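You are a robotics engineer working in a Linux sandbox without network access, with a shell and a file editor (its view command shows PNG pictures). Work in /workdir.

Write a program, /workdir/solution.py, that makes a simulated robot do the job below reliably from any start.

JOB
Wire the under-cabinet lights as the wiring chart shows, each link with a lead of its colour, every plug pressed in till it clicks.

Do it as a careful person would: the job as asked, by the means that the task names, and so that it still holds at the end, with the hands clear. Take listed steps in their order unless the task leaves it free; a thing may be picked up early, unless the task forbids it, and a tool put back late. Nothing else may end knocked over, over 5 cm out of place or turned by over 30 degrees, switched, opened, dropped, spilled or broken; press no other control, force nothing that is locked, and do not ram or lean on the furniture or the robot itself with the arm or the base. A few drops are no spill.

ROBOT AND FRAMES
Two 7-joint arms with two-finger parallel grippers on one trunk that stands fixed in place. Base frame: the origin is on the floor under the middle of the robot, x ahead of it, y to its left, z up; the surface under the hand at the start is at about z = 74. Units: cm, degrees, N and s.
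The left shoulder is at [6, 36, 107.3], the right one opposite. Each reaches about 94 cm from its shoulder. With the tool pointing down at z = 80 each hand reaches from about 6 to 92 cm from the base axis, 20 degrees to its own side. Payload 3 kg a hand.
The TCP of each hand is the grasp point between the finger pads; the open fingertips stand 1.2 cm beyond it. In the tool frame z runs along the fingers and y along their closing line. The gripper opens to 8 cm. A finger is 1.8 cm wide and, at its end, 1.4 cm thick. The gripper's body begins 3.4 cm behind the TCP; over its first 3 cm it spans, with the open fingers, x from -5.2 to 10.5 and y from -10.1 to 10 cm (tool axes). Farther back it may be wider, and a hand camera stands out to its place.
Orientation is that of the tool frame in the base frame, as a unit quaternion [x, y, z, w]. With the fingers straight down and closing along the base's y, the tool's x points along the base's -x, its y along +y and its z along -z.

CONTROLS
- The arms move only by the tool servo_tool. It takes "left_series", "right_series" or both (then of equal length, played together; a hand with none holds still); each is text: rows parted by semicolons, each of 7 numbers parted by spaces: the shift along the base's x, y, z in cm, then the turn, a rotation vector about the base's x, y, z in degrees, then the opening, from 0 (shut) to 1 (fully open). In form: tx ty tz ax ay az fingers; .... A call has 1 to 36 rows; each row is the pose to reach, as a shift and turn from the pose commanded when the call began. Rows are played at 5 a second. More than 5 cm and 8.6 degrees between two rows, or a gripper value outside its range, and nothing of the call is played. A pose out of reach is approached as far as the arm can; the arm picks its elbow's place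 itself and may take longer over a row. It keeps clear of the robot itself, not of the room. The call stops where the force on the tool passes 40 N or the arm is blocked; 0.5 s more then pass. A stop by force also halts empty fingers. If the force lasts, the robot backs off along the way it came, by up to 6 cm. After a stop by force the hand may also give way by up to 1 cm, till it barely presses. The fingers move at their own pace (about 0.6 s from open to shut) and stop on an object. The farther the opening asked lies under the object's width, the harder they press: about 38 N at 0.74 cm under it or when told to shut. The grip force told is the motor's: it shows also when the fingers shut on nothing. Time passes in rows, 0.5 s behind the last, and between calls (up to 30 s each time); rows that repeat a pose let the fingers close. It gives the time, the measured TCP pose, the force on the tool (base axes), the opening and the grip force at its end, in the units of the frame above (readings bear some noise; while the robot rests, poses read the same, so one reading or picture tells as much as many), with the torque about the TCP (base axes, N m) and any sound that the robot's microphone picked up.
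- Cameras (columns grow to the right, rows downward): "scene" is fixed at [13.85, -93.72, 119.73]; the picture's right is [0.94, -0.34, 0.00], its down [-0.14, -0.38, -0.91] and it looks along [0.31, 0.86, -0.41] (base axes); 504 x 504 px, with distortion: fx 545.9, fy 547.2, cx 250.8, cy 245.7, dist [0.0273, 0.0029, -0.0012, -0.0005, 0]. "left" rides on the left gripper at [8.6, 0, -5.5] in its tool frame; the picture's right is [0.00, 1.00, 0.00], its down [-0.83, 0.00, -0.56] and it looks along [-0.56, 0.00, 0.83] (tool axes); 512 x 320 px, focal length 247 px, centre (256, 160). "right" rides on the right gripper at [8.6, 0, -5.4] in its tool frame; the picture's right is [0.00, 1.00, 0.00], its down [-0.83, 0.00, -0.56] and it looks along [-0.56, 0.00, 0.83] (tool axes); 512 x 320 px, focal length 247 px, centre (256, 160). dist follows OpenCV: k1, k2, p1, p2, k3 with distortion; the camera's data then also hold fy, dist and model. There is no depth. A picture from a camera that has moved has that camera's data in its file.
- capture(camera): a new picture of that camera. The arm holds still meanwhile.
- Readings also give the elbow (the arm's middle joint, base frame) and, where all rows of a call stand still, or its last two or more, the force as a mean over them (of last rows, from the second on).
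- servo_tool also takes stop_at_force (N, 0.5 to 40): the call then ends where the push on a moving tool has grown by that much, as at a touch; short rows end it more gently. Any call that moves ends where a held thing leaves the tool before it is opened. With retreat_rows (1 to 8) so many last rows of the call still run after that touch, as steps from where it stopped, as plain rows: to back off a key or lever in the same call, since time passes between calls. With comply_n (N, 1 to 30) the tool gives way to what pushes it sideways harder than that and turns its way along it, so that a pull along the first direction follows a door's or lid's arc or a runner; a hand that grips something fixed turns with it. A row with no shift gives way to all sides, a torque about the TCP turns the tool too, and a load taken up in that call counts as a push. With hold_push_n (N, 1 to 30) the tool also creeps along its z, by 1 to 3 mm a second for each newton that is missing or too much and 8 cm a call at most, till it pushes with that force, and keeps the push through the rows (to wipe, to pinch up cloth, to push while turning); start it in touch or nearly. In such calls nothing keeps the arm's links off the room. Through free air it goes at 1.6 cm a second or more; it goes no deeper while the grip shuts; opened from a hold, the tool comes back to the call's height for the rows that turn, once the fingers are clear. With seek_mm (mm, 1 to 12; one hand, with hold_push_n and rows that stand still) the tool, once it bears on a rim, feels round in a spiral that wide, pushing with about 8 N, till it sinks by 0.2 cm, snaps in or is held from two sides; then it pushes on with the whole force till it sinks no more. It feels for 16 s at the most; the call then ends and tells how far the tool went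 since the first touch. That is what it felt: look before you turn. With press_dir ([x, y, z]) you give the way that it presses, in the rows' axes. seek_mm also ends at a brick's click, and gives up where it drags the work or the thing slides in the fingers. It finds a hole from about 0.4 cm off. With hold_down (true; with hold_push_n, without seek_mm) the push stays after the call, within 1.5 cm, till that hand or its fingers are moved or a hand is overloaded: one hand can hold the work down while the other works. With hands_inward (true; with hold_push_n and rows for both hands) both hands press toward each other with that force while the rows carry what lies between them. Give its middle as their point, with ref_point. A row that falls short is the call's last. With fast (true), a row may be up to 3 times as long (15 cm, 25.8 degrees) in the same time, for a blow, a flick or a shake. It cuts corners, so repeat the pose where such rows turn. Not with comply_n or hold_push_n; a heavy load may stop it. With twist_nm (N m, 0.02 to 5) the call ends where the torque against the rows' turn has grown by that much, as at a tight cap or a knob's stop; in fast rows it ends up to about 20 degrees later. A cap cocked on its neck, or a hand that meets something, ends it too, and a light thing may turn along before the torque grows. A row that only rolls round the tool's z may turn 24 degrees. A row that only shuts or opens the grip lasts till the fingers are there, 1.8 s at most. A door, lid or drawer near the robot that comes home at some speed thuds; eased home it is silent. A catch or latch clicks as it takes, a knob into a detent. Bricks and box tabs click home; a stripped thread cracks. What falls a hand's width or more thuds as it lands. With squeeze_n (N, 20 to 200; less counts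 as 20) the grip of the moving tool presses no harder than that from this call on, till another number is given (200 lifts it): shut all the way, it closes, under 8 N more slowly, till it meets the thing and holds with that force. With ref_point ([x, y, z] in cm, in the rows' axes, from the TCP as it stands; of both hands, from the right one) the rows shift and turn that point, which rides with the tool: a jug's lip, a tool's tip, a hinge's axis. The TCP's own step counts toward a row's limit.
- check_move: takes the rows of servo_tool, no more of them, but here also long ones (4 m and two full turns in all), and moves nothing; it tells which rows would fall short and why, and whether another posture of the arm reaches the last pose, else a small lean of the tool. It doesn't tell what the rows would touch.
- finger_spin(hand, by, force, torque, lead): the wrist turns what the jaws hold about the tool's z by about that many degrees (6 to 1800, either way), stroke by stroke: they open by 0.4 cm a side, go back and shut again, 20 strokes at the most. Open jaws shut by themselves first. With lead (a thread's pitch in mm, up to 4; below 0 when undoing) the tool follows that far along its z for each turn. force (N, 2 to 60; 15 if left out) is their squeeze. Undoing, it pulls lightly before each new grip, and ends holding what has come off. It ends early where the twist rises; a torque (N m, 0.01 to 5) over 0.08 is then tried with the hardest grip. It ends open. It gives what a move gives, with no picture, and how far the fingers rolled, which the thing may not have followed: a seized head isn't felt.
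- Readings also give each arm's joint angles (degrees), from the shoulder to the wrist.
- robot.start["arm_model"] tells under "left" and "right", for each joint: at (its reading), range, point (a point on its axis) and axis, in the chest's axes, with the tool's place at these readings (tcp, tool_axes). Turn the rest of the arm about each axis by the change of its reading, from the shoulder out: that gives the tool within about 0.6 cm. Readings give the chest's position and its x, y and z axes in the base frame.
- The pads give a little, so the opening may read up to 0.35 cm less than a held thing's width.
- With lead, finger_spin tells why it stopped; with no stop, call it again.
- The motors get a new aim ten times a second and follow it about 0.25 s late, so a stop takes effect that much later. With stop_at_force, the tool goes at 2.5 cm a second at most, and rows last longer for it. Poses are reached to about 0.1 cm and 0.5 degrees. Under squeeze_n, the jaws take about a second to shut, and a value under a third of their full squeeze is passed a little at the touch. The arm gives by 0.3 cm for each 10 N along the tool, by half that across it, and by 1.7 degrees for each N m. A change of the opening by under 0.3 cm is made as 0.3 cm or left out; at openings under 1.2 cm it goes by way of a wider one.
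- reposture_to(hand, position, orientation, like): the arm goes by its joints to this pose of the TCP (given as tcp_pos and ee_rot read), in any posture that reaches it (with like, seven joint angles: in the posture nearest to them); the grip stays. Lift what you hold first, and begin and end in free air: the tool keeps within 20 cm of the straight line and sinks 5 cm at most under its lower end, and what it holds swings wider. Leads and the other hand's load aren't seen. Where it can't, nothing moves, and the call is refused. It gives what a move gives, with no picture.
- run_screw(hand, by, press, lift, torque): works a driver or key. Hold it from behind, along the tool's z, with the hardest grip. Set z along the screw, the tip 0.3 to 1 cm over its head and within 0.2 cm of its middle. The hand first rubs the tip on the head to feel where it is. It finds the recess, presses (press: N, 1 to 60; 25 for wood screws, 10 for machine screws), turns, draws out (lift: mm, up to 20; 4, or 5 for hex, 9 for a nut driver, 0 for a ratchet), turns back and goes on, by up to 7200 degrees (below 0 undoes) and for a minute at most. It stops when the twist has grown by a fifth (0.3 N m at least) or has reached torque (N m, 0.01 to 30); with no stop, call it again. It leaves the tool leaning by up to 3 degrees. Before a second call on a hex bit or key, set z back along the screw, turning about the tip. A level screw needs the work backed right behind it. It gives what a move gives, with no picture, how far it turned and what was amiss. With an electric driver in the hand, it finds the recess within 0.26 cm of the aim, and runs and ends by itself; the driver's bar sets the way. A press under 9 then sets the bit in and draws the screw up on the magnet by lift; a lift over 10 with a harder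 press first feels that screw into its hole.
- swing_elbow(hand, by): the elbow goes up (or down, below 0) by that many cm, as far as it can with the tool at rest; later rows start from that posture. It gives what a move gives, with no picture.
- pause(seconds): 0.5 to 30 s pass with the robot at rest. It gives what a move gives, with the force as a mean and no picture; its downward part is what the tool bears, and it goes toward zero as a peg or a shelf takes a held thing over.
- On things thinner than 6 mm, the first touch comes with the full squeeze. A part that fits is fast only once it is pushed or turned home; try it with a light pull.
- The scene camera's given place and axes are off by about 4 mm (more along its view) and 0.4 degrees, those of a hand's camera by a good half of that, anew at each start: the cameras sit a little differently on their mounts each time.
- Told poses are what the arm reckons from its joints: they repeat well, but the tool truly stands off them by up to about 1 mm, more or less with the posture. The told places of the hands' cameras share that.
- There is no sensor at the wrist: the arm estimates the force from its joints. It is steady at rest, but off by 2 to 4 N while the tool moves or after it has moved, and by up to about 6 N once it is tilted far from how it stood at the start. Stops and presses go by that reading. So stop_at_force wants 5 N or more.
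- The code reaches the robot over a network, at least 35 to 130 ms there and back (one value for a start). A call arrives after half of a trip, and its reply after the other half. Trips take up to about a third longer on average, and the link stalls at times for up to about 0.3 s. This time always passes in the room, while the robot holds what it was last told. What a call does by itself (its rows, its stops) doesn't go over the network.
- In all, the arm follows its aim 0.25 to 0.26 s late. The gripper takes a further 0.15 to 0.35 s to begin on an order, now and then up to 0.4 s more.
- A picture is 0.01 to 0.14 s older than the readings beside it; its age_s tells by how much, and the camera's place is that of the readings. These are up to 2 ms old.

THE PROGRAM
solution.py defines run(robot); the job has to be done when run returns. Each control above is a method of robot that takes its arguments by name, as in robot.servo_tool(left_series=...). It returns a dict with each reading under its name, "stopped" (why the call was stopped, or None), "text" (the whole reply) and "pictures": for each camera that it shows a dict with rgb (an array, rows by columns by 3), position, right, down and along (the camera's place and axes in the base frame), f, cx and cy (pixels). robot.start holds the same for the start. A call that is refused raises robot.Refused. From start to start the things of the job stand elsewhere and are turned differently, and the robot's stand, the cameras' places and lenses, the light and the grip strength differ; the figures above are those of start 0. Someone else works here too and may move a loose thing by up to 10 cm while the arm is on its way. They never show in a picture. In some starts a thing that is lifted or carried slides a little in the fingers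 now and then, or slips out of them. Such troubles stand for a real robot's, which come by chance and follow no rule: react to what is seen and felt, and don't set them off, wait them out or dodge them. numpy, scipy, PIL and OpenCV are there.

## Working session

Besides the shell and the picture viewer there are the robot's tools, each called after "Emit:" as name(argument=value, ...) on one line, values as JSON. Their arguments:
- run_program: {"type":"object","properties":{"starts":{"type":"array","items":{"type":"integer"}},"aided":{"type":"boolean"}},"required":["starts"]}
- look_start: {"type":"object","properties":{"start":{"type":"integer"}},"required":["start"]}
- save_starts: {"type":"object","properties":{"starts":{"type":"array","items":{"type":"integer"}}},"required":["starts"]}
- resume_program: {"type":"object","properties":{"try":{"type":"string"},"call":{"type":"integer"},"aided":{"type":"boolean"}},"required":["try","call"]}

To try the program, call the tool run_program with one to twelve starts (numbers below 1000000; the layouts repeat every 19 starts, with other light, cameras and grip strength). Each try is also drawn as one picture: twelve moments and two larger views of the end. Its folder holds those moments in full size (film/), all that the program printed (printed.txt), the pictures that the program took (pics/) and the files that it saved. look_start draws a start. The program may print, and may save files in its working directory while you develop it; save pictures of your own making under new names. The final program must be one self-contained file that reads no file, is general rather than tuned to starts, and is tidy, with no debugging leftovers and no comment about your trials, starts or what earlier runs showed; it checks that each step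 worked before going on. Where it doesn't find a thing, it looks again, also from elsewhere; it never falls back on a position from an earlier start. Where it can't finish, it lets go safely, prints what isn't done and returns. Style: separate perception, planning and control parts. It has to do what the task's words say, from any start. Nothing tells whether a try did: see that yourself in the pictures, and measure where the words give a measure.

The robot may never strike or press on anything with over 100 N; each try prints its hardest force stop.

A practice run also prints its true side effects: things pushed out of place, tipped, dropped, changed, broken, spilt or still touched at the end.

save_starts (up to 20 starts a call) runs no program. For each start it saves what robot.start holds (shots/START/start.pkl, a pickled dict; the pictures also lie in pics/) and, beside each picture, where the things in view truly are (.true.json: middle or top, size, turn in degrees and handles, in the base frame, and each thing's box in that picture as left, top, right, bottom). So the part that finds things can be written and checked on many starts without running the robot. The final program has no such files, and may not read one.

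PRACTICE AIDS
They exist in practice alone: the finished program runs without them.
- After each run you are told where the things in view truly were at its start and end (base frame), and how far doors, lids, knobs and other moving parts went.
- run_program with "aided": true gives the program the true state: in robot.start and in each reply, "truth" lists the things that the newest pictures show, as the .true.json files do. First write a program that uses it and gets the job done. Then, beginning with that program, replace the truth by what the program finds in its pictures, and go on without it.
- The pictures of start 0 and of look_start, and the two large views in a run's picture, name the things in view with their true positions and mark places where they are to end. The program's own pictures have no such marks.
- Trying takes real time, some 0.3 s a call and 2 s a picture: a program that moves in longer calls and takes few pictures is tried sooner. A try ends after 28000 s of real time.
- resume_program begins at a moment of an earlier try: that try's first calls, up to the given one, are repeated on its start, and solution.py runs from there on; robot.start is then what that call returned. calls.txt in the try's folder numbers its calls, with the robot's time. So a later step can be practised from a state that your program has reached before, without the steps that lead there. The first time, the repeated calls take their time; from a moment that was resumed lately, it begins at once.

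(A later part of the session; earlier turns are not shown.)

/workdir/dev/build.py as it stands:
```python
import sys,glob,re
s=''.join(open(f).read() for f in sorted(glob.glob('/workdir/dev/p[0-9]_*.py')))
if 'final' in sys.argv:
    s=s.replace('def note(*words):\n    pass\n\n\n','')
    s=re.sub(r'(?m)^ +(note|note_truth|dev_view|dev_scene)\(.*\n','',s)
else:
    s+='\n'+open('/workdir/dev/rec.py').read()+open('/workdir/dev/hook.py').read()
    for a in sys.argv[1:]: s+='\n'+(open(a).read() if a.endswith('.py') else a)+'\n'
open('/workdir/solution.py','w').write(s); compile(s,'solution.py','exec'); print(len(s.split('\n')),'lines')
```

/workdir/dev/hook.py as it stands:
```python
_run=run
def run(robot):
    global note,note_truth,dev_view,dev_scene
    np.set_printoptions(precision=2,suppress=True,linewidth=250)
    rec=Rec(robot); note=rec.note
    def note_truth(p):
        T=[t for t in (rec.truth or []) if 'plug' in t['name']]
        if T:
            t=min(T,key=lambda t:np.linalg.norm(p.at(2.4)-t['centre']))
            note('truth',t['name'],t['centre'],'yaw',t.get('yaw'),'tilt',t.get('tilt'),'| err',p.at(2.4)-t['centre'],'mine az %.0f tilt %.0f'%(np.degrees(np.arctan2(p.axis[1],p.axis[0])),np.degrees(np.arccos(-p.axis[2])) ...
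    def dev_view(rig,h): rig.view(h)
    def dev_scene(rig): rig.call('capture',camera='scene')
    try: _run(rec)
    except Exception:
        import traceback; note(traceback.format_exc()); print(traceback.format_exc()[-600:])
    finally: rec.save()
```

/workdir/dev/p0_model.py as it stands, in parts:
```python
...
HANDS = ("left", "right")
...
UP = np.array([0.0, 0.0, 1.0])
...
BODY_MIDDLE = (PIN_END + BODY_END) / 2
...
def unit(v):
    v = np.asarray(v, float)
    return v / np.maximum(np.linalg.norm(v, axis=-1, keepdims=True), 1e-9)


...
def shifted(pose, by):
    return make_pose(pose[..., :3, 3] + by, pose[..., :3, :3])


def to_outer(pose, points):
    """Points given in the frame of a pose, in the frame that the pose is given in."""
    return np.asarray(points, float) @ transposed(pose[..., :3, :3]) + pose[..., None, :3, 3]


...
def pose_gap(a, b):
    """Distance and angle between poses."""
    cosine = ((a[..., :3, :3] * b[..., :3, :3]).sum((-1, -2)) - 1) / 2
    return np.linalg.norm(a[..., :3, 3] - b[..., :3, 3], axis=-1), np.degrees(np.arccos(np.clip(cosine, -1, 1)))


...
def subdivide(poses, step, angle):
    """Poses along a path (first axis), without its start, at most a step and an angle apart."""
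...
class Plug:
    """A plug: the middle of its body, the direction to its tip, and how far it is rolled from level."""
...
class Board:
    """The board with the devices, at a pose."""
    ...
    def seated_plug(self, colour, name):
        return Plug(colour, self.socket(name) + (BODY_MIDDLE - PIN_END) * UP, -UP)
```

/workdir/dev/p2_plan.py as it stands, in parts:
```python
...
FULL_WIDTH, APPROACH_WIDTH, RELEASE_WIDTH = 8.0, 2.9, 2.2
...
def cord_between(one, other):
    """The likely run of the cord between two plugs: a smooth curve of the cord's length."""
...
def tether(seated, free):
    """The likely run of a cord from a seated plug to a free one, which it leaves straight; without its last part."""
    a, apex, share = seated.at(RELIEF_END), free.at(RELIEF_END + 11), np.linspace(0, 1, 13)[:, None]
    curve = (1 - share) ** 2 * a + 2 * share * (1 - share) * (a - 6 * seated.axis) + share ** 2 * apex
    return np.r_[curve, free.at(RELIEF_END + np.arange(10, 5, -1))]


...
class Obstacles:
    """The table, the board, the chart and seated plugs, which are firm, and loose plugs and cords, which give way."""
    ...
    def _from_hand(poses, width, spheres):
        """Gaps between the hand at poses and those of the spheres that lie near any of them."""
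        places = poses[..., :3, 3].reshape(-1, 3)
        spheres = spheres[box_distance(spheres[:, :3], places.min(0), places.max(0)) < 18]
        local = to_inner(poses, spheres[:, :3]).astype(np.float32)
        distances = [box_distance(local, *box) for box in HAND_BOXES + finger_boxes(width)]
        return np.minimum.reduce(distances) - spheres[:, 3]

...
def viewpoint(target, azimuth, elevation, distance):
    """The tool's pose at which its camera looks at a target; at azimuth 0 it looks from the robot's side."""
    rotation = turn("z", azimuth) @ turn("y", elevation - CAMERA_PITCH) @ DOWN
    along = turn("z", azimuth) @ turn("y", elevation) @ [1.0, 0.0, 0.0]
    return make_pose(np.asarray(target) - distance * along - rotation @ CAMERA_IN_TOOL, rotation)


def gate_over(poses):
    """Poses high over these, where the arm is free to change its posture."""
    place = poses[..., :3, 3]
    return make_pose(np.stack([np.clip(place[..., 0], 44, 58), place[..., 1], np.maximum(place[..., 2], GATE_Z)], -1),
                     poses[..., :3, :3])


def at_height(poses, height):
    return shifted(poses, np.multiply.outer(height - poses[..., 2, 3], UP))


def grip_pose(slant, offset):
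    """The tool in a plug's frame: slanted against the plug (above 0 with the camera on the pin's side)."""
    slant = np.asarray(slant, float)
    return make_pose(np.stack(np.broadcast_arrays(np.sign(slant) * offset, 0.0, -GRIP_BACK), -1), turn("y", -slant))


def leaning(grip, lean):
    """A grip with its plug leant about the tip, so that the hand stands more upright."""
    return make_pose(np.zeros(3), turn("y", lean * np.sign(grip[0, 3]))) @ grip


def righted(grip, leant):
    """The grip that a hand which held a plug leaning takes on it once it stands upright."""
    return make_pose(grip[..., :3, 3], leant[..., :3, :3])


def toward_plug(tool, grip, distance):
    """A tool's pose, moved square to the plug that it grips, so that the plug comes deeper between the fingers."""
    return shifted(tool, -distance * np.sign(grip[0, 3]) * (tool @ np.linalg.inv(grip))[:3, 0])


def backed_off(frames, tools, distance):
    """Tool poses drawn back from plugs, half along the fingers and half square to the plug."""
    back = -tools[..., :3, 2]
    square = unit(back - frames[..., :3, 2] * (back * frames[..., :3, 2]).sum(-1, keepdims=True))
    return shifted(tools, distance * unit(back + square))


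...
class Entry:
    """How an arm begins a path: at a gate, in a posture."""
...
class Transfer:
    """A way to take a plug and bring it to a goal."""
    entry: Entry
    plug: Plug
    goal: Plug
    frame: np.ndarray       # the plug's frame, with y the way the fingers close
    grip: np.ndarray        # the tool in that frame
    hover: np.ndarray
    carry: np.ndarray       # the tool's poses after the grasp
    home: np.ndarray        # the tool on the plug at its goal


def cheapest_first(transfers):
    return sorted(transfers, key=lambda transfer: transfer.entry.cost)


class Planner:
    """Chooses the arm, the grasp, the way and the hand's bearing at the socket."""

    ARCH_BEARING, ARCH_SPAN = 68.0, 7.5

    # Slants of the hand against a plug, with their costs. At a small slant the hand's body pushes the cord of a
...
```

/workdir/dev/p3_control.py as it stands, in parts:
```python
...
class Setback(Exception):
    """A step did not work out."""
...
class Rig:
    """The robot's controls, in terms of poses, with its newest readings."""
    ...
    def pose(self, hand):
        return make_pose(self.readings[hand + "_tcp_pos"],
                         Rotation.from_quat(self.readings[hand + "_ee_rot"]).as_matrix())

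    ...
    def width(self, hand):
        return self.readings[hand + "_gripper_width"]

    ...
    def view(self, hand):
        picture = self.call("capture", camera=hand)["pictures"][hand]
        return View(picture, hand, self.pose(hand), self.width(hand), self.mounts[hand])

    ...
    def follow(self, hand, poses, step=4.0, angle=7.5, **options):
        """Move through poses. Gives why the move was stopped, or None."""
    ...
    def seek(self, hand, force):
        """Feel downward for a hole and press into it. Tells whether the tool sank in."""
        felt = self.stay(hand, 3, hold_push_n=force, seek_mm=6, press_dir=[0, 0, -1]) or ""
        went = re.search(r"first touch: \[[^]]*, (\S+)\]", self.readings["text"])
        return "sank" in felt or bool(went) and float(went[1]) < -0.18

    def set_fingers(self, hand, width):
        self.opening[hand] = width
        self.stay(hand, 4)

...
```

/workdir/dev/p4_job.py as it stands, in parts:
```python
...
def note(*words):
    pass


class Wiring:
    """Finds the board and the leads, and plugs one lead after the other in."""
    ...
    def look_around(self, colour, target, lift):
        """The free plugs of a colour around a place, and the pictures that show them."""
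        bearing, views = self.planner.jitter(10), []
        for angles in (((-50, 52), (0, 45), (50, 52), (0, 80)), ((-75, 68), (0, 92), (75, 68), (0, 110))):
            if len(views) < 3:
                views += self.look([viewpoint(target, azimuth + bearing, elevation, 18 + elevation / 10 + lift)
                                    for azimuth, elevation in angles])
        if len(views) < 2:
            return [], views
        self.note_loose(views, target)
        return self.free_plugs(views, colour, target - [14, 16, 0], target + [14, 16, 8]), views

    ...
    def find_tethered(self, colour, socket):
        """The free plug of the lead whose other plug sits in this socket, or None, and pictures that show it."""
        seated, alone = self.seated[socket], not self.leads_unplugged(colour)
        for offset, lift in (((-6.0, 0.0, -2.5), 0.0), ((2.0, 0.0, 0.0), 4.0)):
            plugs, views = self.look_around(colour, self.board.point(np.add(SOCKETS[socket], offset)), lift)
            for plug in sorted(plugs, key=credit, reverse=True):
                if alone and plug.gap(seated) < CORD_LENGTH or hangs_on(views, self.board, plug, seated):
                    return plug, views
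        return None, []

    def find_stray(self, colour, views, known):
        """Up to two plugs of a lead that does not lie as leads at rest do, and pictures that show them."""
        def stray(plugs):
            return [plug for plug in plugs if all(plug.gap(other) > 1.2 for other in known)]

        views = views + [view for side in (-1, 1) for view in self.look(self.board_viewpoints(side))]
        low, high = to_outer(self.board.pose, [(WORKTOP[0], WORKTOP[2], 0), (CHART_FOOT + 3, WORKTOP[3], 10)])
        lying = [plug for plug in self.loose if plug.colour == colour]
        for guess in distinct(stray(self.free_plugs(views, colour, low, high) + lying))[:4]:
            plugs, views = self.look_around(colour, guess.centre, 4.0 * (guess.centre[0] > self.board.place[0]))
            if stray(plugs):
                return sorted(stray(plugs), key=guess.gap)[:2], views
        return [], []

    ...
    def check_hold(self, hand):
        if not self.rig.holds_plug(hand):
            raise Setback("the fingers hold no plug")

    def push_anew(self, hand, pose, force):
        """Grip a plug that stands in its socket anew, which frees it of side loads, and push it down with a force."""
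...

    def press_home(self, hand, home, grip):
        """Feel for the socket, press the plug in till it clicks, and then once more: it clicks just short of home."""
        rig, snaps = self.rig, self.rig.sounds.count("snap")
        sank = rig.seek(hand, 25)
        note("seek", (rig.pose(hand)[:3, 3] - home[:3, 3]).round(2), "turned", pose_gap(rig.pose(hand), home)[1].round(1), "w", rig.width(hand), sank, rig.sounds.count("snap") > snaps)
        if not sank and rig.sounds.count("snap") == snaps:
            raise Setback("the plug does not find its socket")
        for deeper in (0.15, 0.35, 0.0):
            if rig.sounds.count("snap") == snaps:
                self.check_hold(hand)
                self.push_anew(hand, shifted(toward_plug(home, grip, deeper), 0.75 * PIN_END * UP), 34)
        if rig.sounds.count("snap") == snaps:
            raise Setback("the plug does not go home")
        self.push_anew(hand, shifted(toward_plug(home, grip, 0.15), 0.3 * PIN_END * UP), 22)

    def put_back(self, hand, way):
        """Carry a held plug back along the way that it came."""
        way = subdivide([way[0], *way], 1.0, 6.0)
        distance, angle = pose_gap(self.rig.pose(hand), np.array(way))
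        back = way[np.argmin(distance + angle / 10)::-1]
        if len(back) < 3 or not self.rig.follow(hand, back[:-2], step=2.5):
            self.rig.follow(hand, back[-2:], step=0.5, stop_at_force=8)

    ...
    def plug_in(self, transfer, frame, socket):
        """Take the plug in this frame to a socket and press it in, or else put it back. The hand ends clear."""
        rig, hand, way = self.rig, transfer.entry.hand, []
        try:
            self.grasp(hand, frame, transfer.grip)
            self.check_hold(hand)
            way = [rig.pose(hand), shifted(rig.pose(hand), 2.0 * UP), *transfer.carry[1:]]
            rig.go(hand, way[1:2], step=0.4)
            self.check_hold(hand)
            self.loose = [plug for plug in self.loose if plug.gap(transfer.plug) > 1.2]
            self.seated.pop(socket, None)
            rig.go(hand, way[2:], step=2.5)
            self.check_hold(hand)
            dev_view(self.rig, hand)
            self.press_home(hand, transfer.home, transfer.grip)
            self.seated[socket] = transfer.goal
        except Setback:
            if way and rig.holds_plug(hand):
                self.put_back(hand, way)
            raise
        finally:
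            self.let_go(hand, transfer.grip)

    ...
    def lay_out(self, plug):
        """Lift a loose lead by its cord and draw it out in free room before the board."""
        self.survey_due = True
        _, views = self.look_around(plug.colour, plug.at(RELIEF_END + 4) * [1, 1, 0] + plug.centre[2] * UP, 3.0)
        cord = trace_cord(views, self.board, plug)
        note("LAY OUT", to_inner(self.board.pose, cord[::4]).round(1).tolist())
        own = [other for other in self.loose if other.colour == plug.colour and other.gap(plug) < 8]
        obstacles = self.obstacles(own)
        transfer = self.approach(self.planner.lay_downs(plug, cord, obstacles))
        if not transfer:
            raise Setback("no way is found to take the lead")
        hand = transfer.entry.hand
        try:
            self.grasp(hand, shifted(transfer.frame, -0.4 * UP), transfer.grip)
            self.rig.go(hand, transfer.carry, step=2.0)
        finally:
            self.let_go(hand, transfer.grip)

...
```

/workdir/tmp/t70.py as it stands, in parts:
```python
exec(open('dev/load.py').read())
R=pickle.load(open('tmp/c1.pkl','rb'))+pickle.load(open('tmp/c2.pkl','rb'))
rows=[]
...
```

```bash
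cd /workdir && cat > tmp/t71.py <<'E'
exec(open('dev/load.py').read())
R=pickle.load(open('tmp/c1.pkl','rb'))+pickle.load(open('tmp/c2.pkl','rb'))
for r in sorted(R,key=lambda r:r['tilt0']):
    b=Board(*r['board']); sock='hub 1' if r['link']=='sink IN' else 'hub 2'
    plug=Plug('white',*r['plug']); out=[]
    frame=r['tool']@np.linalg.inv(grip_pose(r['slant'],r['off'])); hover=backed_off(frame,r['tool'],9.0)
    for cord in (cord_between(b.seated_plug('white',sock),plug),to_outer(r['tool'],r['cord'])[:14],tether(b.seated_plug('white',sock),plug)):
        cord=np.concatenate([np.linspace(a,c,3,endpoint=False) for a,c in zip(cord[:-1],cord[1:])])
        ob=Obstacles(b,cords=[cord])
        path=np.array(subdivide([gate_over(hover),hover],1,5))
        way=np.array([backed_off(frame,r['tool'],d) for d in (8,6,4,2)])
        out+=[ob._from_hand(path,8.0,ob.cords).min(initial=20),ob._from_hand(way,2.9,ob.cords).min(initial=20),ob._from_hand(r['tool'][None],2.9,ob.cords).min(initial=20)]
    a=np.radians(r['slant'])
    if r['tilt0']<48 or min(out[0],out[3])<1 or r['tilt1']-r['tilt0']>8: print(r['run'][:12],r['link'][:4],r['slant'],r['droll'],'az',r['az'],'t',r['tilt0'],r['tilt1'],r['tilt'],'perp %.2f err %.2f'%(r['perp'],-r['err']@[np.cos(a),0,-np.sin(a)]),np.round(out,1).reshape(3,3).tolist())
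E
python tmp/t71.py
```

```text
034_start116 sink 34.0 0 az 2 t 4 3 1 perp -0.07 err 0.02 [[8.1, 1.3, -0.5], [7.6, 1.0, -0.6], [6.7, 0.7, -0.3]]
031_start125 sink 34.0 180 az 125 t 26 31 9 perp -0.10 err 0.17 [[5.7, 0.1, -1.1], [5.8, 1.4, -0.5], [6.3, 0.5, -0.4]]
031_start114 sink 34.0 90 az 139 t 30 31 0 perp -0.15 err -0.15 [[6.0, 0.4, -1.0], [8.2, 2.0, 0.9], [6.6, 0.7, -0.3]]
031_start123 sink 34.0 180 az 111 t 30 32 8 perp -0.17 err -0.23 [[7.0, 0.9, -0.7], [6.6, 2.0, 0.2], [7.4, 1.1, 0.1]]
021_start79 sink 28.0 90 az 127 t 31 34 4 perp 0.12 err -0.13 [[5.5, -0.2, -1.3], [8.1, 2.0, 0.6], [5.8, 0.1, -1.0]]
028_start95 rang 34.0 180 az 117 t 31 36 9 perp -0.41 err -0.01 [[6.6, 0.5, -0.9], [4.9, 0.1, -1.1], [6.9, 0.8, -0.2]]
028_start97 rang 34.0 180 az 120 t 31 38 8 perp -0.56 err -0.30 [[7.4, 1.2, -0.5], [6.9, 2.0, 0.3], [7.9, 1.4, 0.3]]
021_start81 sink 34.0 180 az 109 t 32 37 8 perp -0.38 err -0.06 [[5.8, 0.2, -1.0], [4.9, 0.9, -0.6], [6.5, 0.7, -0.2]]
028_start96 rang 34.0 180 az 120 t 32 40 8 perp -0.32 err -0.02 [[5.1, 0.0, -1.1], [4.2, 0.6, -0.7], [5.9, 0.7, -0.3]]
028_start96 sink 34.0 180 az 117 t 32 34 6 perp -0.20 err -0.09 [[6.2, 0.4, -1.0], [5.1, 1.3, -0.3], [6.8, 0.7, -0.2]]
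031_start119 sink 34.0 180 az 112 t 32 37 8 perp -0.45 err -0.11 [[6.2, 0.4, -0.9], [5.1, 1.2, -0.4], [6.8, 0.8, -0.2]]
031_start129 rang 34.0 180 az 117 t 32 33 8 perp -0.13 err -0.01 [[5.8, 0.3, -1.0], [7.4, 2.1, 0.7], [6.6, 0.8, -0.2]]
045_start110 rang 42.0 180 az 116 t 32 33 10 perp -0.51 err -0.42 [[7.4, 1.3, -0.3], [6.8, 2.0, 0.6], [8.1, 1.7, 0.5]]
021_start76 rang 34.0 180 az 111 t 33 38 7 perp -0.51 err -0.45 [[6.3, 0.5, -0.9], [5.9, 1.6, -0.1], [7.0, 0.9, -0.1]]
028_start100 sink 34.0 180 az 110 t 33 37 9 perp -0.38 err -0.13 [[6.1, 0.3, -1.0], [5.3, 1.1, -0.4], [6.7, 0.7, -0.3]]
034_start115 sink 50.0 180 az 113 t 33 32 1 perp 0.09 err -0.04 [[7.9, 2.1, 0.4], [6.8, 2.0, 0.9], [8.8, 2.8, 1.3]]
031_start126 sink 34.0 180 az 108 t 34 40 9 perp -0.25 err -0.00 [[6.0, 0.2, -1.0], [4.9, 0.9, -0.6], [6.6, 0.6, -0.4]]
034_start116 rang 50.0 180 az 118 t 34 35 8 perp -0.42 err -0.27 [[8.8, 2.3, 0.9], [7.1, 2.1, 0.8], [9.7, 3.1, 1.6]]
038_start148 rang 34.0 180 az 118 t 34 37 8 perp -0.40 err -0.12 [[5.4, -0.0, -1.2], [5.7, 1.4, -0.1], [6.1, 0.5, -0.4]]
031_start114 rang 34.0 180 az 113 t 36 40 8 perp -0.13 err -0.01 [[6.1, 0.3, -1.0], [6.1, 1.2, -0.3], [6.8, 0.7, -0.3]]
034_start114 rang 50.0 180 az 114 t 36 36 4 perp -0.07 err -0.08 [[7.8, 2.1, 0.4], [6.1, 2.0, 1.5], [8.5, 2.8, 1.3]]
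031_start121 rang 34.0 180 az 121 t 40 47 8 perp -0.38 err -0.07 [[6.0, 0.2, -0.9], [2.4, -0.2, -0.9], [6.6, 0.7, -0.3]]
028_start110 rang 34.0 180 az -132 t 44 57 14 perp -0.50 err -0.06 [[5.2, -0.0, -1.0], [2.0, -0.6, -1.0], [6.1, 0.8, -0.2]]
021_start84 sink 34.0 180 az 137 t 45 53 8 perp -0.17 err 0.04 [[5.1, -0.1, -1.1], [2.2, -1.4, -2.3], [6.0, 0.7, -0.3]]
031_start123 rang 34.0 180 az 144 t 45 53 11 perp -0.21 err -0.06 [[5.8, -0.0, -0.9], [8.1, 1.8, -0.1], [6.4, 0.6, -0.3]]
034_start115 rang 50.0 180 az -146 t 46 47 1 perp -0.21 err -0.18 [[7.4, 2.0, 0.3], [8.6, 1.9, 1.5], [8.3, 2.7, 1.2]]
021_start92 rang 34.0 180 az -119 t 47 55 9 perp -0.36 err -0.18 [[5.9, 0.0, -0.8], [3.0, 0.4, -0.9], [6.5, 0.6, -0.3]]
045_start147 sink 42.0 90 az -76 t 49 58 18 perp -0.65 err -0.15 [[7.0, 1.1, -0.4], [2.6, -0.4, -1.6], [7.7, 1.7, 0.6]]
021_start80 rang 34.0 90 az 135 t 51 61 10 perp -0.34 err -0.07 [[5.8, -0.0, -0.9], [7.2, 0.2, -1.1], [6.5, 0.6, -0.3]]
021_start84 rang 34.0 180 az 139 t 51 59 10 perp -0.17 err 0.12 [[5.4, 0.0, -1.0], [0.9, -3.4, -3.0], [6.2, 0.8, -0.2]]
028_start102 rang 34.0 180 az -135 t 51 60 10 perp -0.34 err -0.16 [[5.3, -0.2, -0.9], [2.3, -1.2, -2.2], [6.1, 0.6, -0.3]]
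028_start104 rang 34.0 90 az 145 t 51 57 7 perp -0.48 err -0.27 [[6.0, 0.0, -0.8], [0.9, -2.9, -3.4], [6.5, 0.7, -0.2]]
028_start98 rang 34.0 180 az 134 t 51 57 9 perp -0.21 err -0.07 [[5.4, -0.1, -1.0], [0.9, -3.2, -2.8], [6.2, 0.7, -0.3]]
031_start128 sink 34.0 180 az -133 t 51 65 18 perp -0.62 err -0.20 [[5.0, -0.0, -1.2], [5.9, -0.5, -1.5], [6.1, 0.7, -0.2]]
031_start130 sink 34.0 180 az 130 t 51 61 10 perp -0.13 err 0.21 [[5.3, -0.0, -1.0], [2.8, -1.1, -2.0], [6.3, 0.8, -0.1]]
038_start150 rang 34.0 90 az 138 t 51 57 8 perp -0.32 err -0.15 [[5.8, -0.0, -0.9], [0.8, -2.8, -3.4], [6.3, 0.7, -0.3]]
028_start103 rang 34.0 180 az 139 t 52 61 10 perp -0.39 err -0.10 [[5.2, -0.1, -0.9], [1.3, -2.8, -2.6], [6.1, 0.7, -0.2]]
028_start105 rang 34.0 180 az -132 t 52 64 12 perp -0.49 err -0.27 [[4.7, -0.3, -1.0], [7.3, 0.4, -1.2], [5.8, 0.6, -0.3]]
028_start99 sink 34.0 180 az 156 t 54 64 10 perp -0.29 err 0.00 [[4.2, -0.2, -1.2], [1.8, -1.2, -2.2], [5.5, 0.7, -0.2]]
021_start92 sink 34.0 90 az 138 t 56 67 11 perp -0.23 err 0.03 [[4.3, -0.4, -1.0], [1.8, -0.6, -1.1], [5.6, 0.6, -0.4]]
```

```bash
cd /workdir && cat > tmp/e34.py <<'E'
def _run(robot):
    s=_pk.load(open('/workdir/shots/0/start.pkl','rb'))
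    for k in s:
        if k not in robot.start and k!='truth': robot.start[k]=s[k]
    rig=Rig(robot); h=min(HANDS,key=lambda h:abs(rig.pose(h)[1,3])); rig.opening[h]=0.0
    note(h,rig.pose(h).round(2).tolist(),rig.width(h),robot.start[h+'_contact_force'])
    rig.view(h); p=rig.pose(h); out=-unit(p[:3,2]*[1,1,0])
    for k in range(1,5):
        rig.follow(h,[shifted(p,0.2*k*out-0.1*k*UP)],step=0.1,stop_at_force=30)
        if 'snap' in rig.sounds: break
    rig.follow(h,[shifted(rig.pose(h),-3.4*UP)],step=0.12,stop_at_force=34)
E
python dev/build.py tmp/e34.py; for s in 102 105 110; do grep -n "seek_mm" runs/045_start$s/trace.txt | awk '{print $2}' | tr '\n' ' '; echo; done
```

```text
1787 lines
49 80 106 137 
45 76 103 134 
46 77 104 135 
```

Emit:
resume_program(try="045_start102", call=137, aided=true)

```text
start 102: the program ran to its end; ended at 330 s after 6 calls; force stops 1, the hardest at 41 N; side effects: ul white2 lead a is still touched; ul white2 lead is still touched; picture: runs/046_start102/film.png
truly, at the start (base frame, cm): black link lead middle [40.3, 30.7, 74.3]; black barrel plug middle [47.4, 35.8, 74.6], turned -69.0 degrees; black barrel plug middle [49.0, 31.6, 74.6], turned -69.0 degrees; red link lead middle [47.8, 27.5, 74.3]; red barrel plug middle [56.4, 29.8, 74.6], turned -95.0 degrees; red barrel plug middle [56.0, 25.3, 74.6], turned -95.0 degrees; white link lead middle [43.1, 13.6, 74.3]; white barrel plug middle [51.8, 12.4, 74.6], turned -112.0 degrees; white barrel plug middle [50.0, 8.3, 74.6], turned -112.0 degrees; white link lead middle [48.3, -0.8, 74.3]; white barrel plug middle [55.8, 3.7, 74.6], turned -74.0 degrees; white barrel plug middle [57.1, -0.7, 74.6], turned -74.0 degrees; white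 link lead middle [45.3, -27.2, 74.3]; white barrel plug middle [53.5, -24.1, 74.6], turned -84.0 degrees; white barrel plug middle [53.9, -28.6, 74.6], turned -84.0 degrees; blue link lead middle [44.3, -14.4, 74.3]
truly, at the end (base frame, cm): black link lead middle [40.3, 30.7, 74.3]; black barrel plug middle [47.4, 35.8, 74.6], turned -69.0 degrees; black barrel plug middle [49.0, 31.6, 74.6], turned -69.0 degrees; red link lead middle [47.8, 27.5, 74.3]; red barrel plug middle [56.4, 29.8, 74.6], turned -95.0 degrees; red barrel plug middle [56.0, 25.3, 74.6], turned -95.0 degrees; white link lead middle [67.9, 13.8, 82.4]; white barrel plug middle [71.9, 13.1, 79.3], turned 78.0 degrees; white barrel plug middle [63.9, 7.6, 79.8], turned 40.0 degrees; white link lead middle [67.8, -2.2, 84.2]; white barrel plug middle [63.9, 3.4, 79.8], turned 160.0 degrees; white barrel plug middle [71.9, -1.0, 79.2], turned 90.0 degrees; white link lead middle [45.3, -27.2, 74.3]; white barrel plug middle [53.5, -24.1, 74.6], turned -84.0 degrees; white barrel plug middle [53.9, -28.6, 74.6], turned -84.0 degrees; blue link lead middle [44.3, -14.4, 74.3]
```

```bash
cd /workdir && cat > tmp/sh.sh <<'E'
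sed -E "s/ q \[[^]]*\]//; s/servo_tool \{'\w+_series': '([0-9]+) rows'/\1r/; s/stopped in row ([0-9]+) \(\w+ hand\): /\1 /; s/; the commanded pose.*got//; s/; the commanded pose is now the measured one//; s/'stop_at_force'/saf/; s/the force on the tool changed by as much as was asked/FORCE/" runs/$1*/trace.txt | cut -c1-${2:-200}
E
bash tmp/sh.sh 046
```

```text
right [[-0.81, 0.18, 0.55, 71.52], [0.13, 0.98, -0.13, 13.23], [-0.57, -0.04, -0.82, 80.78], [0.0, 0.0, 0.0, 1.0]] 1.23 [-0.4, -1.0, 0.6]
  1 capture right #0
    near [72.4, 13.0, 79.8] yaw 79.0 tilt 14 in tool [-0.19 -0.03  1.32]
  2 3r, saf: 30} t=320/4 [71.5, 13.22, 80.78] w 1.23 F [4.4, -0.5, 1.6] 
    near [72.4, 13.0, 79.8] yaw 79.0 tilt 14 in tool [-0.2  -0.02  1.33]
  3 5r, saf: 30} t=322/9 [71.33, 13.26, 80.79] w 1.23 F [8.2, -1.6, 6.4] 
    near [72.3, 13.0, 79.9] yaw 79.0 tilt 11 in tool [-0.3  -0.05  1.31]
  4 6r, saf: 30} t=324/15 [70.86, 13.38, 80.68] w 1.23 F [6.8, -3.1, 8.4] 
    near [72.0, 13.1, 79.8] yaw 79.0 tilt 4 in tool [-0.46 -0.03  1.39]
  5 4r, saf: 30} t=325/21 [70.79, 13.4, 80.6] w 1.23 F [4.8, -6.2, 12.6] 
    near [72.0, 13.1, 79.8] yaw 79.0 tilt 3 in tool [-0.57 -0.05  1.37]
  6 29r, saf: 34} t=330/35 [70.72, 13.4, 80.07] w 1.23 F [-1.3, -2.3, 4.3] STOP 18 the force on the tool passed its limit at 41 N (the readings are from after the stop) heard: snap
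    near [71.9, 13.1, 79.3] yaw 78.0 tilt 3 in tool [-0.56 -0.05  1.33]
```

```bash
cd /workdir && python - <<'E'
def sub(f,a,b,n=1):
    s=open(f).read(); assert s.count(a)==n,(f,a,s.count(a)); open(f,'w').write(s.replace(a,b))
P='dev/p2_plan.py'; J='dev/p4_job.py'; C='dev/p3_control.py'
sub(P,'''    home: np.ndarray        # the tool on the plug at its goal
''','''    home: np.ndarray        # the tool on the plug at its goal

    @property
    def leans(self):
        """Whether the plug comes to its goal leaning."""
        return pose_gap(self.home @ np.linalg.inv(self.grip), self.goal.frame())[0] > 0.1

    def near_home(self, deeper, higher):
        """The tool's last pose, raised, and moved square to the plug so that this comes deeper between the fingers."""
        square = unit((self.home @ np.linalg.inv(self.grip))[:3, 0] * [1, 1, 0])
        return shifted(self.home, higher * UP - deeper * np.sign(self.grip[0, 3]) * square)
''')
s=open(P).read(); a=s.index('def toward_plug('); b=s.index('def backed_off('); open(P,'w').write(s[:a]+s[b:])
s=open(J).read()
a=s.index('    def press_home('); b=s.index('    def put_back(')
s=s[:a]+'''    def press_home(self, transfer):
        """Feel for the socket, press the plug in till it clicks, and then once more: it clicks just short of home.

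        A plug that leans would jam or twist under a firm push, so it is first drawn upright in the socket's mouth.
        """
        rig, hand, snaps = self.rig, transfer.entry.hand, self.rig.sounds.count("snap")

        def clicked():
            return rig.sounds.count("snap") > snaps

        sank = rig.seek(hand, 12 if transfer.leans else 25)
        note("seek", (rig.pose(hand)[:3, 3] - transfer.home[:3, 3]).round(2), "turned", pose_gap(rig.pose(hand), transfer.home)[1].round(1), "w", rig.width(hand), sank, clicked())
        if not sank and not clicked():
            raise Setback("the plug does not find its socket")
        if transfer.leans and not clicked():
            upright = at_height(transfer.near_home(-0.2, 0.0), rig.pose(hand)[2, 3] - 0.3)
            rig.follow(hand, [upright, shifted(upright, -2.8 * UP)], step=0.12, stop_at_force=32)
            note("righted", (rig.pose(hand)[:3, 3] - transfer.home[:3, 3]).round(2), clicked())
        for deeper in (0.15, 0.35, 0.0):
            if not clicked():
                self.check_hold(hand)
                self.push_anew(hand, transfer.near_home(deeper, 0.75), 34)
        if not clicked():
            raise Setback("the plug does not go home")
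        self.push_anew(hand, transfer.near_home(0.15, 0.3), 22)

'''+s[b:]
s=s.replace('self.press_home(hand, transfer.home, transfer.grip)','self.press_home(transfer)')
s=s.replace('''viewpoint(target, azimuth + bearing, elevation, 18 + elevation / 10 + lift)''','''viewpoint(target, azimuth + bearing, elevation, 22 + elevation / 10 + lift)''')
s=s.replace('''(((-6.0, 0.0, -2.5), 0.0), ((2.0, 0.0, 0.0), 4.0))''','''(((-6.0, 0.0, -2.5), 0.0), ((2.0, 0.0, 0.0), 1.0))''')
s=s.replace('''self.look_around(colour, guess.centre, 4.0 * (guess.centre[0] > self.board.place[0]))''','''self.look_around(colour, guess.centre, 2.0 * (guess.centre[0] > self.board.place[0]))''')
s=s.replace('''plug.centre[2] * UP, 3.0)''','''plug.centre[2] * UP, 0.0)''')
s=s.replace('''        """The free plugs of a colour around a place, and the pictures that show them."""''','''        """The free plugs of a colour around a place, and pictures of them, taken from above the cords' arches."""''')
open(J,'w').write(s)
E
cat > tmp/e35.py <<'E'
def _run(robot):
    s=_pk.load(open('/workdir/shots/0/start.pkl','rb'))
    for k in s:
        if k not in robot.start and k!='truth': robot.start[k]=s[k]
    w=Wiring(robot); rig=w.rig; h=min(HANDS,key=lambda h:abs(rig.pose(h)[1,3])); rig.opening[h]=0.0
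    rig.view(h); grip=grip_pose(42,.93); leant=leaning(grip,8); ends=shifted(rig.pose(h),-2.8*UP)@np.linalg.inv(leant)
    goal=Plug('white',ends[:3,3]+BODY_MIDDLE*UP,-UP)
    t=Transfer(Entry(h,None,None,0),None,goal,None,grip,None,None,ends@righted(grip,leant)); note('leans',t.leans)
    w.press_home(t); rig.set_fingers(h,RELEASE_WIDTH)
E
python dev/build.py tmp/e35.py
```

```text
1801 lines
```

Emit:
resume_program(try="045_start102", call=136, aided=true)

```text
start 102: the program ran to its end; ended at 343 s after 12 calls; force stops 0; side effects: ul white2 lead is still touched; picture: runs/047_start102/film.png
truly, at the start (base frame, cm): black link lead middle [40.3, 30.7, 74.3]; black barrel plug middle [47.4, 35.8, 74.6], turned -69.0 degrees; black barrel plug middle [49.0, 31.6, 74.6], turned -69.0 degrees; red link lead middle [47.8, 27.5, 74.3]; red barrel plug middle [56.4, 29.8, 74.6], turned -95.0 degrees; red barrel plug middle [56.0, 25.3, 74.6], turned -95.0 degrees; white link lead middle [43.1, 13.6, 74.3]; white barrel plug middle [51.8, 12.4, 74.6], turned -112.0 degrees; white barrel plug middle [50.0, 8.3, 74.6], turned -112.0 degrees; white link lead middle [48.3, -0.8, 74.3]; white barrel plug middle [55.8, 3.7, 74.6], turned -74.0 degrees; white barrel plug middle [57.1, -0.7, 74.6], turned -74.0 degrees; white link lead middle [45.3, -27.2, 74.3]; white barrel plug middle [53.5, -24.1, 74.6], turned -84.0 degrees; white barrel plug middle [53.9, -28.6, 74.6], turned -84.0 degrees; blue link lead middle [44.3, -14.4, 74.3]
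truly, at the end (base frame, cm): black link lead middle [40.3, 30.7, 74.3]; black barrel plug middle [47.4, 35.8, 74.6], turned -69.0 degrees; black barrel plug middle [49.0, 31.6, 74.6], turned -69.0 degrees; red link lead middle [47.8, 27.5, 74.3]; red barrel plug middle [56.4, 29.8, 74.6], turned -95.0 degrees; red barrel plug middle [56.0, 25.3, 74.6], turned -95.0 degrees; white link lead middle [68.4, 13.6, 82.6]; white barrel plug middle [72.0, 13.0, 79.2], turned 81.0 degrees; white barrel plug middle [63.9, 7.6, 79.8], turned 40.0 degrees; white link lead middle [67.8, -2.2, 84.2]; white barrel plug middle [63.9, 3.4, 79.8], turned 160.0 degrees; white barrel plug middle [71.9, -1.0, 79.2], turned 90.0 degrees; white link lead middle [45.3, -27.2, 74.3]; white barrel plug middle [53.5, -24.1, 74.6], turned -84.0 degrees; white barrel plug middle [53.9, -28.6, 74.6], turned -84.0 degrees; blue link lead middle [44.3, -14.4, 74.3]
```

Emit:
resume_program(try="045_start147", call=135, aided=true)

```text
start 147: the program ran to its end; ended at 349 s after 12 calls; force stops 0; side effects: ul white2 lead is still touched; picture: runs/048_start147/film.png
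truly, at the start (base frame, cm): black link lead middle [38.2, 24.0, 74.3]; black barrel plug middle [46.4, 27.1, 74.6], turned -84.0 degrees; black barrel plug middle [46.9, 22.6, 74.6], turned -84.0 degrees; red link lead middle [25.7, 4.1, 74.3]; red barrel plug middle [34.0, 6.5, 74.6], turned -88.0 degrees; red barrel plug middle [34.1, 2.0, 74.6], turned -88.0 degrees; white link lead middle [32.7, -6.8, 74.3]; white barrel plug middle [41.3, -5.5, 74.6], turned -96.0 degrees; white barrel plug middle [40.9, -9.9, 74.6], turned -96.0 degrees; white link lead middle [34.4, -19.5, 74.5]; white barrel plug middle [41.8, -15.1, 74.6], turned -72.0 degrees; white barrel plug middle [43.1, -18.8, 74.7], turned -72.0 degrees; white link lead middle [38.3, -39.5, 74.3]; white barrel plug middle [46.8, -37.3, 74.6], turned -90.0 degrees; white barrel plug middle [46.8, -41.8, 74.6], turned -90.0 degrees; blue link lead middle [37.2, -25.4, 74.3]
truly, at the end (base frame, cm): black link lead middle [38.2, 24.0, 74.3]; black barrel plug middle [46.4, 27.1, 74.6], turned -84.0 degrees; black barrel plug middle [46.9, 22.6, 74.6], turned -84.0 degrees; red link lead middle [25.7, 4.1, 74.3]; red barrel plug middle [34.0, 6.5, 74.6], turned -88.0 degrees; red barrel plug middle [34.1, 2.0, 74.6], turned -88.0 degrees; white link lead middle [60.3, -6.1, 81.5]; white barrel plug middle [61.9, -2.0, 79.2], turned -100.0 degrees; white barrel plug middle [53.9, -7.4, 79.8], turned -19.0 degrees; white barrel plug middle [53.9, -11.6, 79.9], turned 140.0 degrees; white barrel plug middle [61.9, -16.0, 79.2], turned 80.0 degrees; white link lead middle [38.3, -39.5, 74.3]; white barrel plug middle [46.8, -37.3, 74.6], turned -90.0 degrees; white barrel plug middle [46.8, -41.8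, 74.6], turned -90.0 degrees; blue link lead middle [37.2, -25.4, 74.3]; blue barrel plug middle [45.6, -27.8, 74.6], turned -120.0 degrees
```

Emit:
resume_program(try="045_start105", call=133, aided=true)

```text
start 105: the program ran to its end; ended at 334 s after 8 calls; force stops 0; side effects: ul white4 lead is still touched; picture: runs/049_start105/film.png
truly, at the start (base frame, cm): black link lead middle [41.7, 26.3, 74.5]; black barrel plug middle [48.3, 32.2, 74.6], turned -62.0 degrees; black barrel plug middle [49.9, 28.6, 74.6], turned -60.0 degrees; red link lead middle [43.5, 21.0, 74.4]; red barrel plug middle [52.1, 21.8, 74.6], turned -100.0 degrees; red barrel plug middle [51.5, 17.2, 74.6], turned -100.0 degrees; white link lead middle [50.5, -0.6, 74.3]; white barrel plug middle [57.3, 4.9, 74.6], turned -65.0 degrees; white barrel plug middle [59.2, 0.8, 74.6], turned -65.0 degrees; white link lead middle [53.0, -8.8, 75.0]; white barrel plug middle [61.5, -7.0, 74.6], turned -95.0 degrees; white barrel plug middle [61.0, -11.4, 74.6], turned -95.0 degrees; white link lead middle [53.1, -23.7, 74.3]; white barrel plug middle [61.3, -26.7, 74.6], turned -125.0 degrees; white barrel plug middle [58.7, -30.4, 74.6], turned -125.0 degrees; blue link lead middle [44.3, -11.3, 74.3]
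truly, at the end (base frame, cm): black link lead middle [41.7, 26.3, 74.5]; black barrel plug middle [48.3, 32.2, 74.6], turned -62.0 degrees; black barrel plug middle [49.9, 28.6, 74.6], turned -60.0 degrees; red link lead middle [43.5, 21.0, 74.4]; red barrel plug middle [52.1, 21.8, 74.6], turned -100.0 degrees; red barrel plug middle [51.5, 17.2, 74.6], turned -100.0 degrees; white link lead middle [72.6, -7.2, 84.0]; white barrel plug middle [68.9, -1.6, 79.8], turned 159.0 degrees; white barrel plug middle [76.9, -6.0, 79.2], turned 91.0 degrees; white link lead middle [53.0, -8.1, 74.9]; white barrel plug middle [61.5, -7.0, 74.6], turned -98.0 degrees; white barrel plug middle [61.1, -11.3, 74.6], turned -102.0 degrees; white link lead middle [73.2, 8.5, 82.5]; white barrel plug middle [77.0, 8.0, 79.3], turned 80.0 degrees; white barrel plug middle [68.9, 2.6, 79.8], turned 30.0 degrees; blue link lead middle [44.3, -11.3, 74.3]
```

```bash
cd /workdir && for r in 047 048 049; do echo == $r; bash tmp/sh.sh $r 210; done
```

```text
== 047
  1 capture right #0
    near [72.5, 12.8, 81.9] yaw 77.0 tilt 11 in tool [-0.25 -0.06  1.36]
leans True
  2 3r, 'hold_push_n': 12, 'seek_mm': 6, 'press_dir': [0, 0, -1]} t=317/24 [71.62, 13.18, 80.84] w 1.23 F [1.7, 0.5, 0.0] STOP 3 it sank and bears again, or is held from two sides the right tool went since the 
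    near [72.5, 13.0, 79.8] yaw 80.0 tilt 16 in tool [-0.17 -0.    1.36]
seek [0.49 0.06 0.85] turned 0.7 w 1.23 True False
  3 31r, saf: 32} t=322/38 [71.24, 13.24, 80.6] w 1.23 F [-0.2, -1.5, 1.8] STOP 25 FORCE
    near [72.2, 13.0, 79.7] yaw 79.0 tilt 9 in tool [-0.29 -0.05  1.3 ]
righted [0.11 0.12 0.61] False
  4 4r} t=324/43 [71.24, 13.24, 80.61] w 2.24 F [2.6, 1.0, -0.6] 
    near [72.1, 13.0, 79.8] yaw 79.0 tilt 5 in tool [-0.26 -0.07  1.17]
  5 2r, saf: 12} t=326/48 [71.34, 13.07, 80.55] w 2.24 F [1.7, 0.6, -1.0] 
    near [72.1, 13.0, 79.8] yaw 79.0 tilt 5 in tool [-0.21  0.08  1.05]
  6 4r} t=328/52 [71.35, 13.08, 80.59] w 1.23 F [1.8, 0.7, -0.5] 
    near [72.1, 12.9, 79.8] yaw 80.0 tilt 4 in tool [-0.2  -0.04  1.09]
  7 28r, saf: 34} t=333/66 [71.28, 13.17, 80.09] w 1.23 F [-1.0, -1.9, 1.7] STOP 24 FORCE heard: snap
    near [72.0, 13.0, 79.3] yaw 80.0 tilt 4 in tool [-0.16 -0.03  1.07]
regrip [ 0.01  0.08 -0.65] 1
  8 4r} t=336/71 [71.28, 13.17, 80.1] w 2.24 F [1.5, 0.2, -1.5] 
    near [72.0, 13.0, 79.3] yaw 80.0 tilt 4 in tool [-0.16 -0.03  1.08]
  9 2r, saf: 12} t=337/73 [71.38, 13.02, 80.2] w 2.24 F [1.7, 0.6, -1.0] 
    near [72.0, 13.0, 79.3] yaw 80.0 tilt 3 in tool [-0.02  0.1   1.09]
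  10 4r} t=338/77 [71.37, 13.06, 80.21] w 1.23 F [1.5, 1.9, -0.3] 
    near [72.0, 12.9, 79.3] yaw 81.0 tilt 2 in tool [-0.04 -0.04  1.12]
  11 28r, saf: 22} t=342/86 [71.38, 13.09, 80.16] w 1.23 F [0.9, 0.9, 0.1] STOP 13 FORCE
    near [72.0, 13.0, 79.2] yaw 80.0 tilt 2 in tool [0.01 0.02 1.15]
regrip [ 0.11 -0.   -0.13] 1
  12 4r} t=343/89 [71.36, 13.0, 80.06] w 2.2 F [1.2, 1.2, -0.4] 
    near [72.0, 13.0, 79.2] yaw 81.0 tilt 2 in tool [-0.05  0.12  1.06]
== 048
  1 capture left #0
    near [62.7, -2.4, 81.6] yaw -109.0 tilt 18 in tool [-0.56 -0.13  1.83]
leans True
  2 3r, 'hold_push_n': 12, 'seek_mm': 6, 'press_dir': [0, 0, -1]} t=323/46 [61.57, -1.95, 80.51] w 1.18 F [-4.3, 1.8, 8.4]  the left tool went since the first touch: [0.23, 0.06, -0.68]
    near [63.0, -2.2, 79.7] yaw -99.0 tilt 29 in tool [-0.75 -0.03  1.48]
seek [ 0.74 -0.01  0.61] turned 1.1 w 1.18 True False
  3 33r, saf: 32} t=328/59 [60.82, -1.8, 79.78] w 1.2 F [1.6, 1.0, 1.8] STOP 25 FORCE
    near [62.5, -2.1, 79.8] yaw -99.0 tilt 17 in tool [-1.41 -0.02  0.96]
righted [-0.01  0.14 -0.12] False
  4 4r} t=330/63 [60.75, -1.95, 79.81] w 2.21 F [2.9, -1.0, 1.3] 
    near [61.6, -2.4, 79.9] yaw -107.0 tilt 12 in tool [-0.81 -0.3   0.44]
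  5 5r, saf: 12} t=332/66 [61.01, -1.97, 80.59] w 2.21 F [-0.4, -1.6, -1.6] 
    near [61.6, -2.3, 79.9] yaw -109.0 tilt 10 in tool [-0.14 -0.22  0.93]
  6 4r} t=334/68 [61.03, -1.87, 80.58] w 1.29 F [0.6, 0.5, -1.5] 
    near [61.7, -2.0, 80.0] yaw -98.0 tilt 5 in tool [-0.24 -0.01  0.86]
  7 28r, saf: 34} t=339/80 [61.12, -1.87, 79.34] w 1.29 F [2.5, 1.1, 2.4] STOP 25 FORCE heard: snap
    near [61.9, -2.0, 79.2] yaw -99.0 tilt 0 in tool [-0.57  0.    0.56]
regrip [ 0.15  0.09 -1.31] 1
  8 4r} t=341/84 [60.97, -2.05, 79.32] w 2.18 F [1.2, -1.4, 2.8] 
    near [61.9, -2.0, 79.2] yaw -99.0 tilt 1 in tool [-0.69  0.2   0.61]
  9 5r, saf: 12} t=343/88 [60.92, -1.98, 80.17] w 2.18 F [1.3, -1.1, -1.1] 
    near [61.9, -2.0, 79.2] yaw -99.0 tilt 1 in tool [-0.26  0.15  1.35]
  10 4r} t=345/92 [60.95, -1.86, 80.17] w 1.26 F [1.6, 0.7, -0.4] 
    near [61.9, -2.0, 79.3] yaw -99.0 tilt 1 in tool [-0.3   0.02  1.26]
  11 29r, saf: 22} t=348/99 [60.98, -1.84, 80.13] w 1.23 F [-0.4, 1.6, 0.1] STOP 11 FORCE
    near [61.9, -2.0, 79.2] yaw -99.0 tilt 1 in tool [-0.24 -0.    1.3 ]
regrip [ 0.01  0.12 -0.07] 1
  12 4r} t=349/103 [61.02, -1.98, 80.13] w 2.24 F [0.9, -1.1, 0.6] 
    near [61.9, -2.0, 79.2] yaw -100.0 tilt 1 in tool [-0.19  0.14  1.26]
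== 049
  1 capture left #0
    near [77.2, 7.9, 81.8] yaw 77.0 tilt 12 in tool [-0.15  0.02  1.25]
leans True
  2 3r, 'hold_push_n': 12, 'seek_mm': 6, 'press_dir': [0, 0, -1]} t=317/29 [76.52, 8.09, 80.77] w 1.24 F [-0.5, -1.1, 1.8] STOP 3 it sank and bears again, or is held from two sides the left tool went since the 
    near [77.3, 8.0, 79.9] yaw 80.0 tilt 11 in tool [-0.17  0.06  1.16]
seek [ 0.56 -0.02  0.92] turned 0.5 w 1.24 True False
  3 31r, saf: 32} t=324/46 [76.04, 8.11, 80.08] w 1.21 F [-4.9, 2.0, 4.1] STOP 29 FORCE heard: snap
    near [77.0, 8.0, 79.3] yaw 80.0 tilt 3 in tool [-0.34  0.06  1.19]
righted [0.08 0.   0.23] True
  4 4r} t=326/51 [76.04, 8.11, 80.09] w 2.23 F [-1.0, 0.4, 1.1] 
    near [77.0, 8.0, 79.3] yaw 80.0 tilt 3 in tool [-0.33  0.06  1.2 ]
  5 2r, saf: 12} t=327/54 [76.13, 8.06, 80.05] w 2.23 F [-1.4, 0.1, 1.3] 
    near [77.0, 8.0, 79.3] yaw 80.0 tilt 3 in tool [-0.3   0.1   1.11]
  6 4r} t=329/58 [76.14, 8.07, 80.07] w 1.21 F [-1.6, 1.0, 1.4] 
    near [77.0, 8.0, 79.3] yaw 80.0 tilt 3 in tool [-0.28  0.09  1.12]
  7 28r, saf: 22} t=332/65 [76.13, 8.08, 80.06] w 1.21 F [-4.1, 1.5, 4.3] STOP 12 FORCE
    near [77.0, 8.0, 79.3] yaw 80.0 tilt 2 in tool [-0.29  0.08  1.12]
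regrip [ 0.03 -0.   -0.09] 1
  8 4r} t=334/70 [76.13, 8.08, 80.06] w 2.23 F [-1.0, -0.4, 1.3] 
    near [77.0, 8.0, 79.3] yaw 80.0 tilt 2 in tool [-0.29  0.08  1.12]
```

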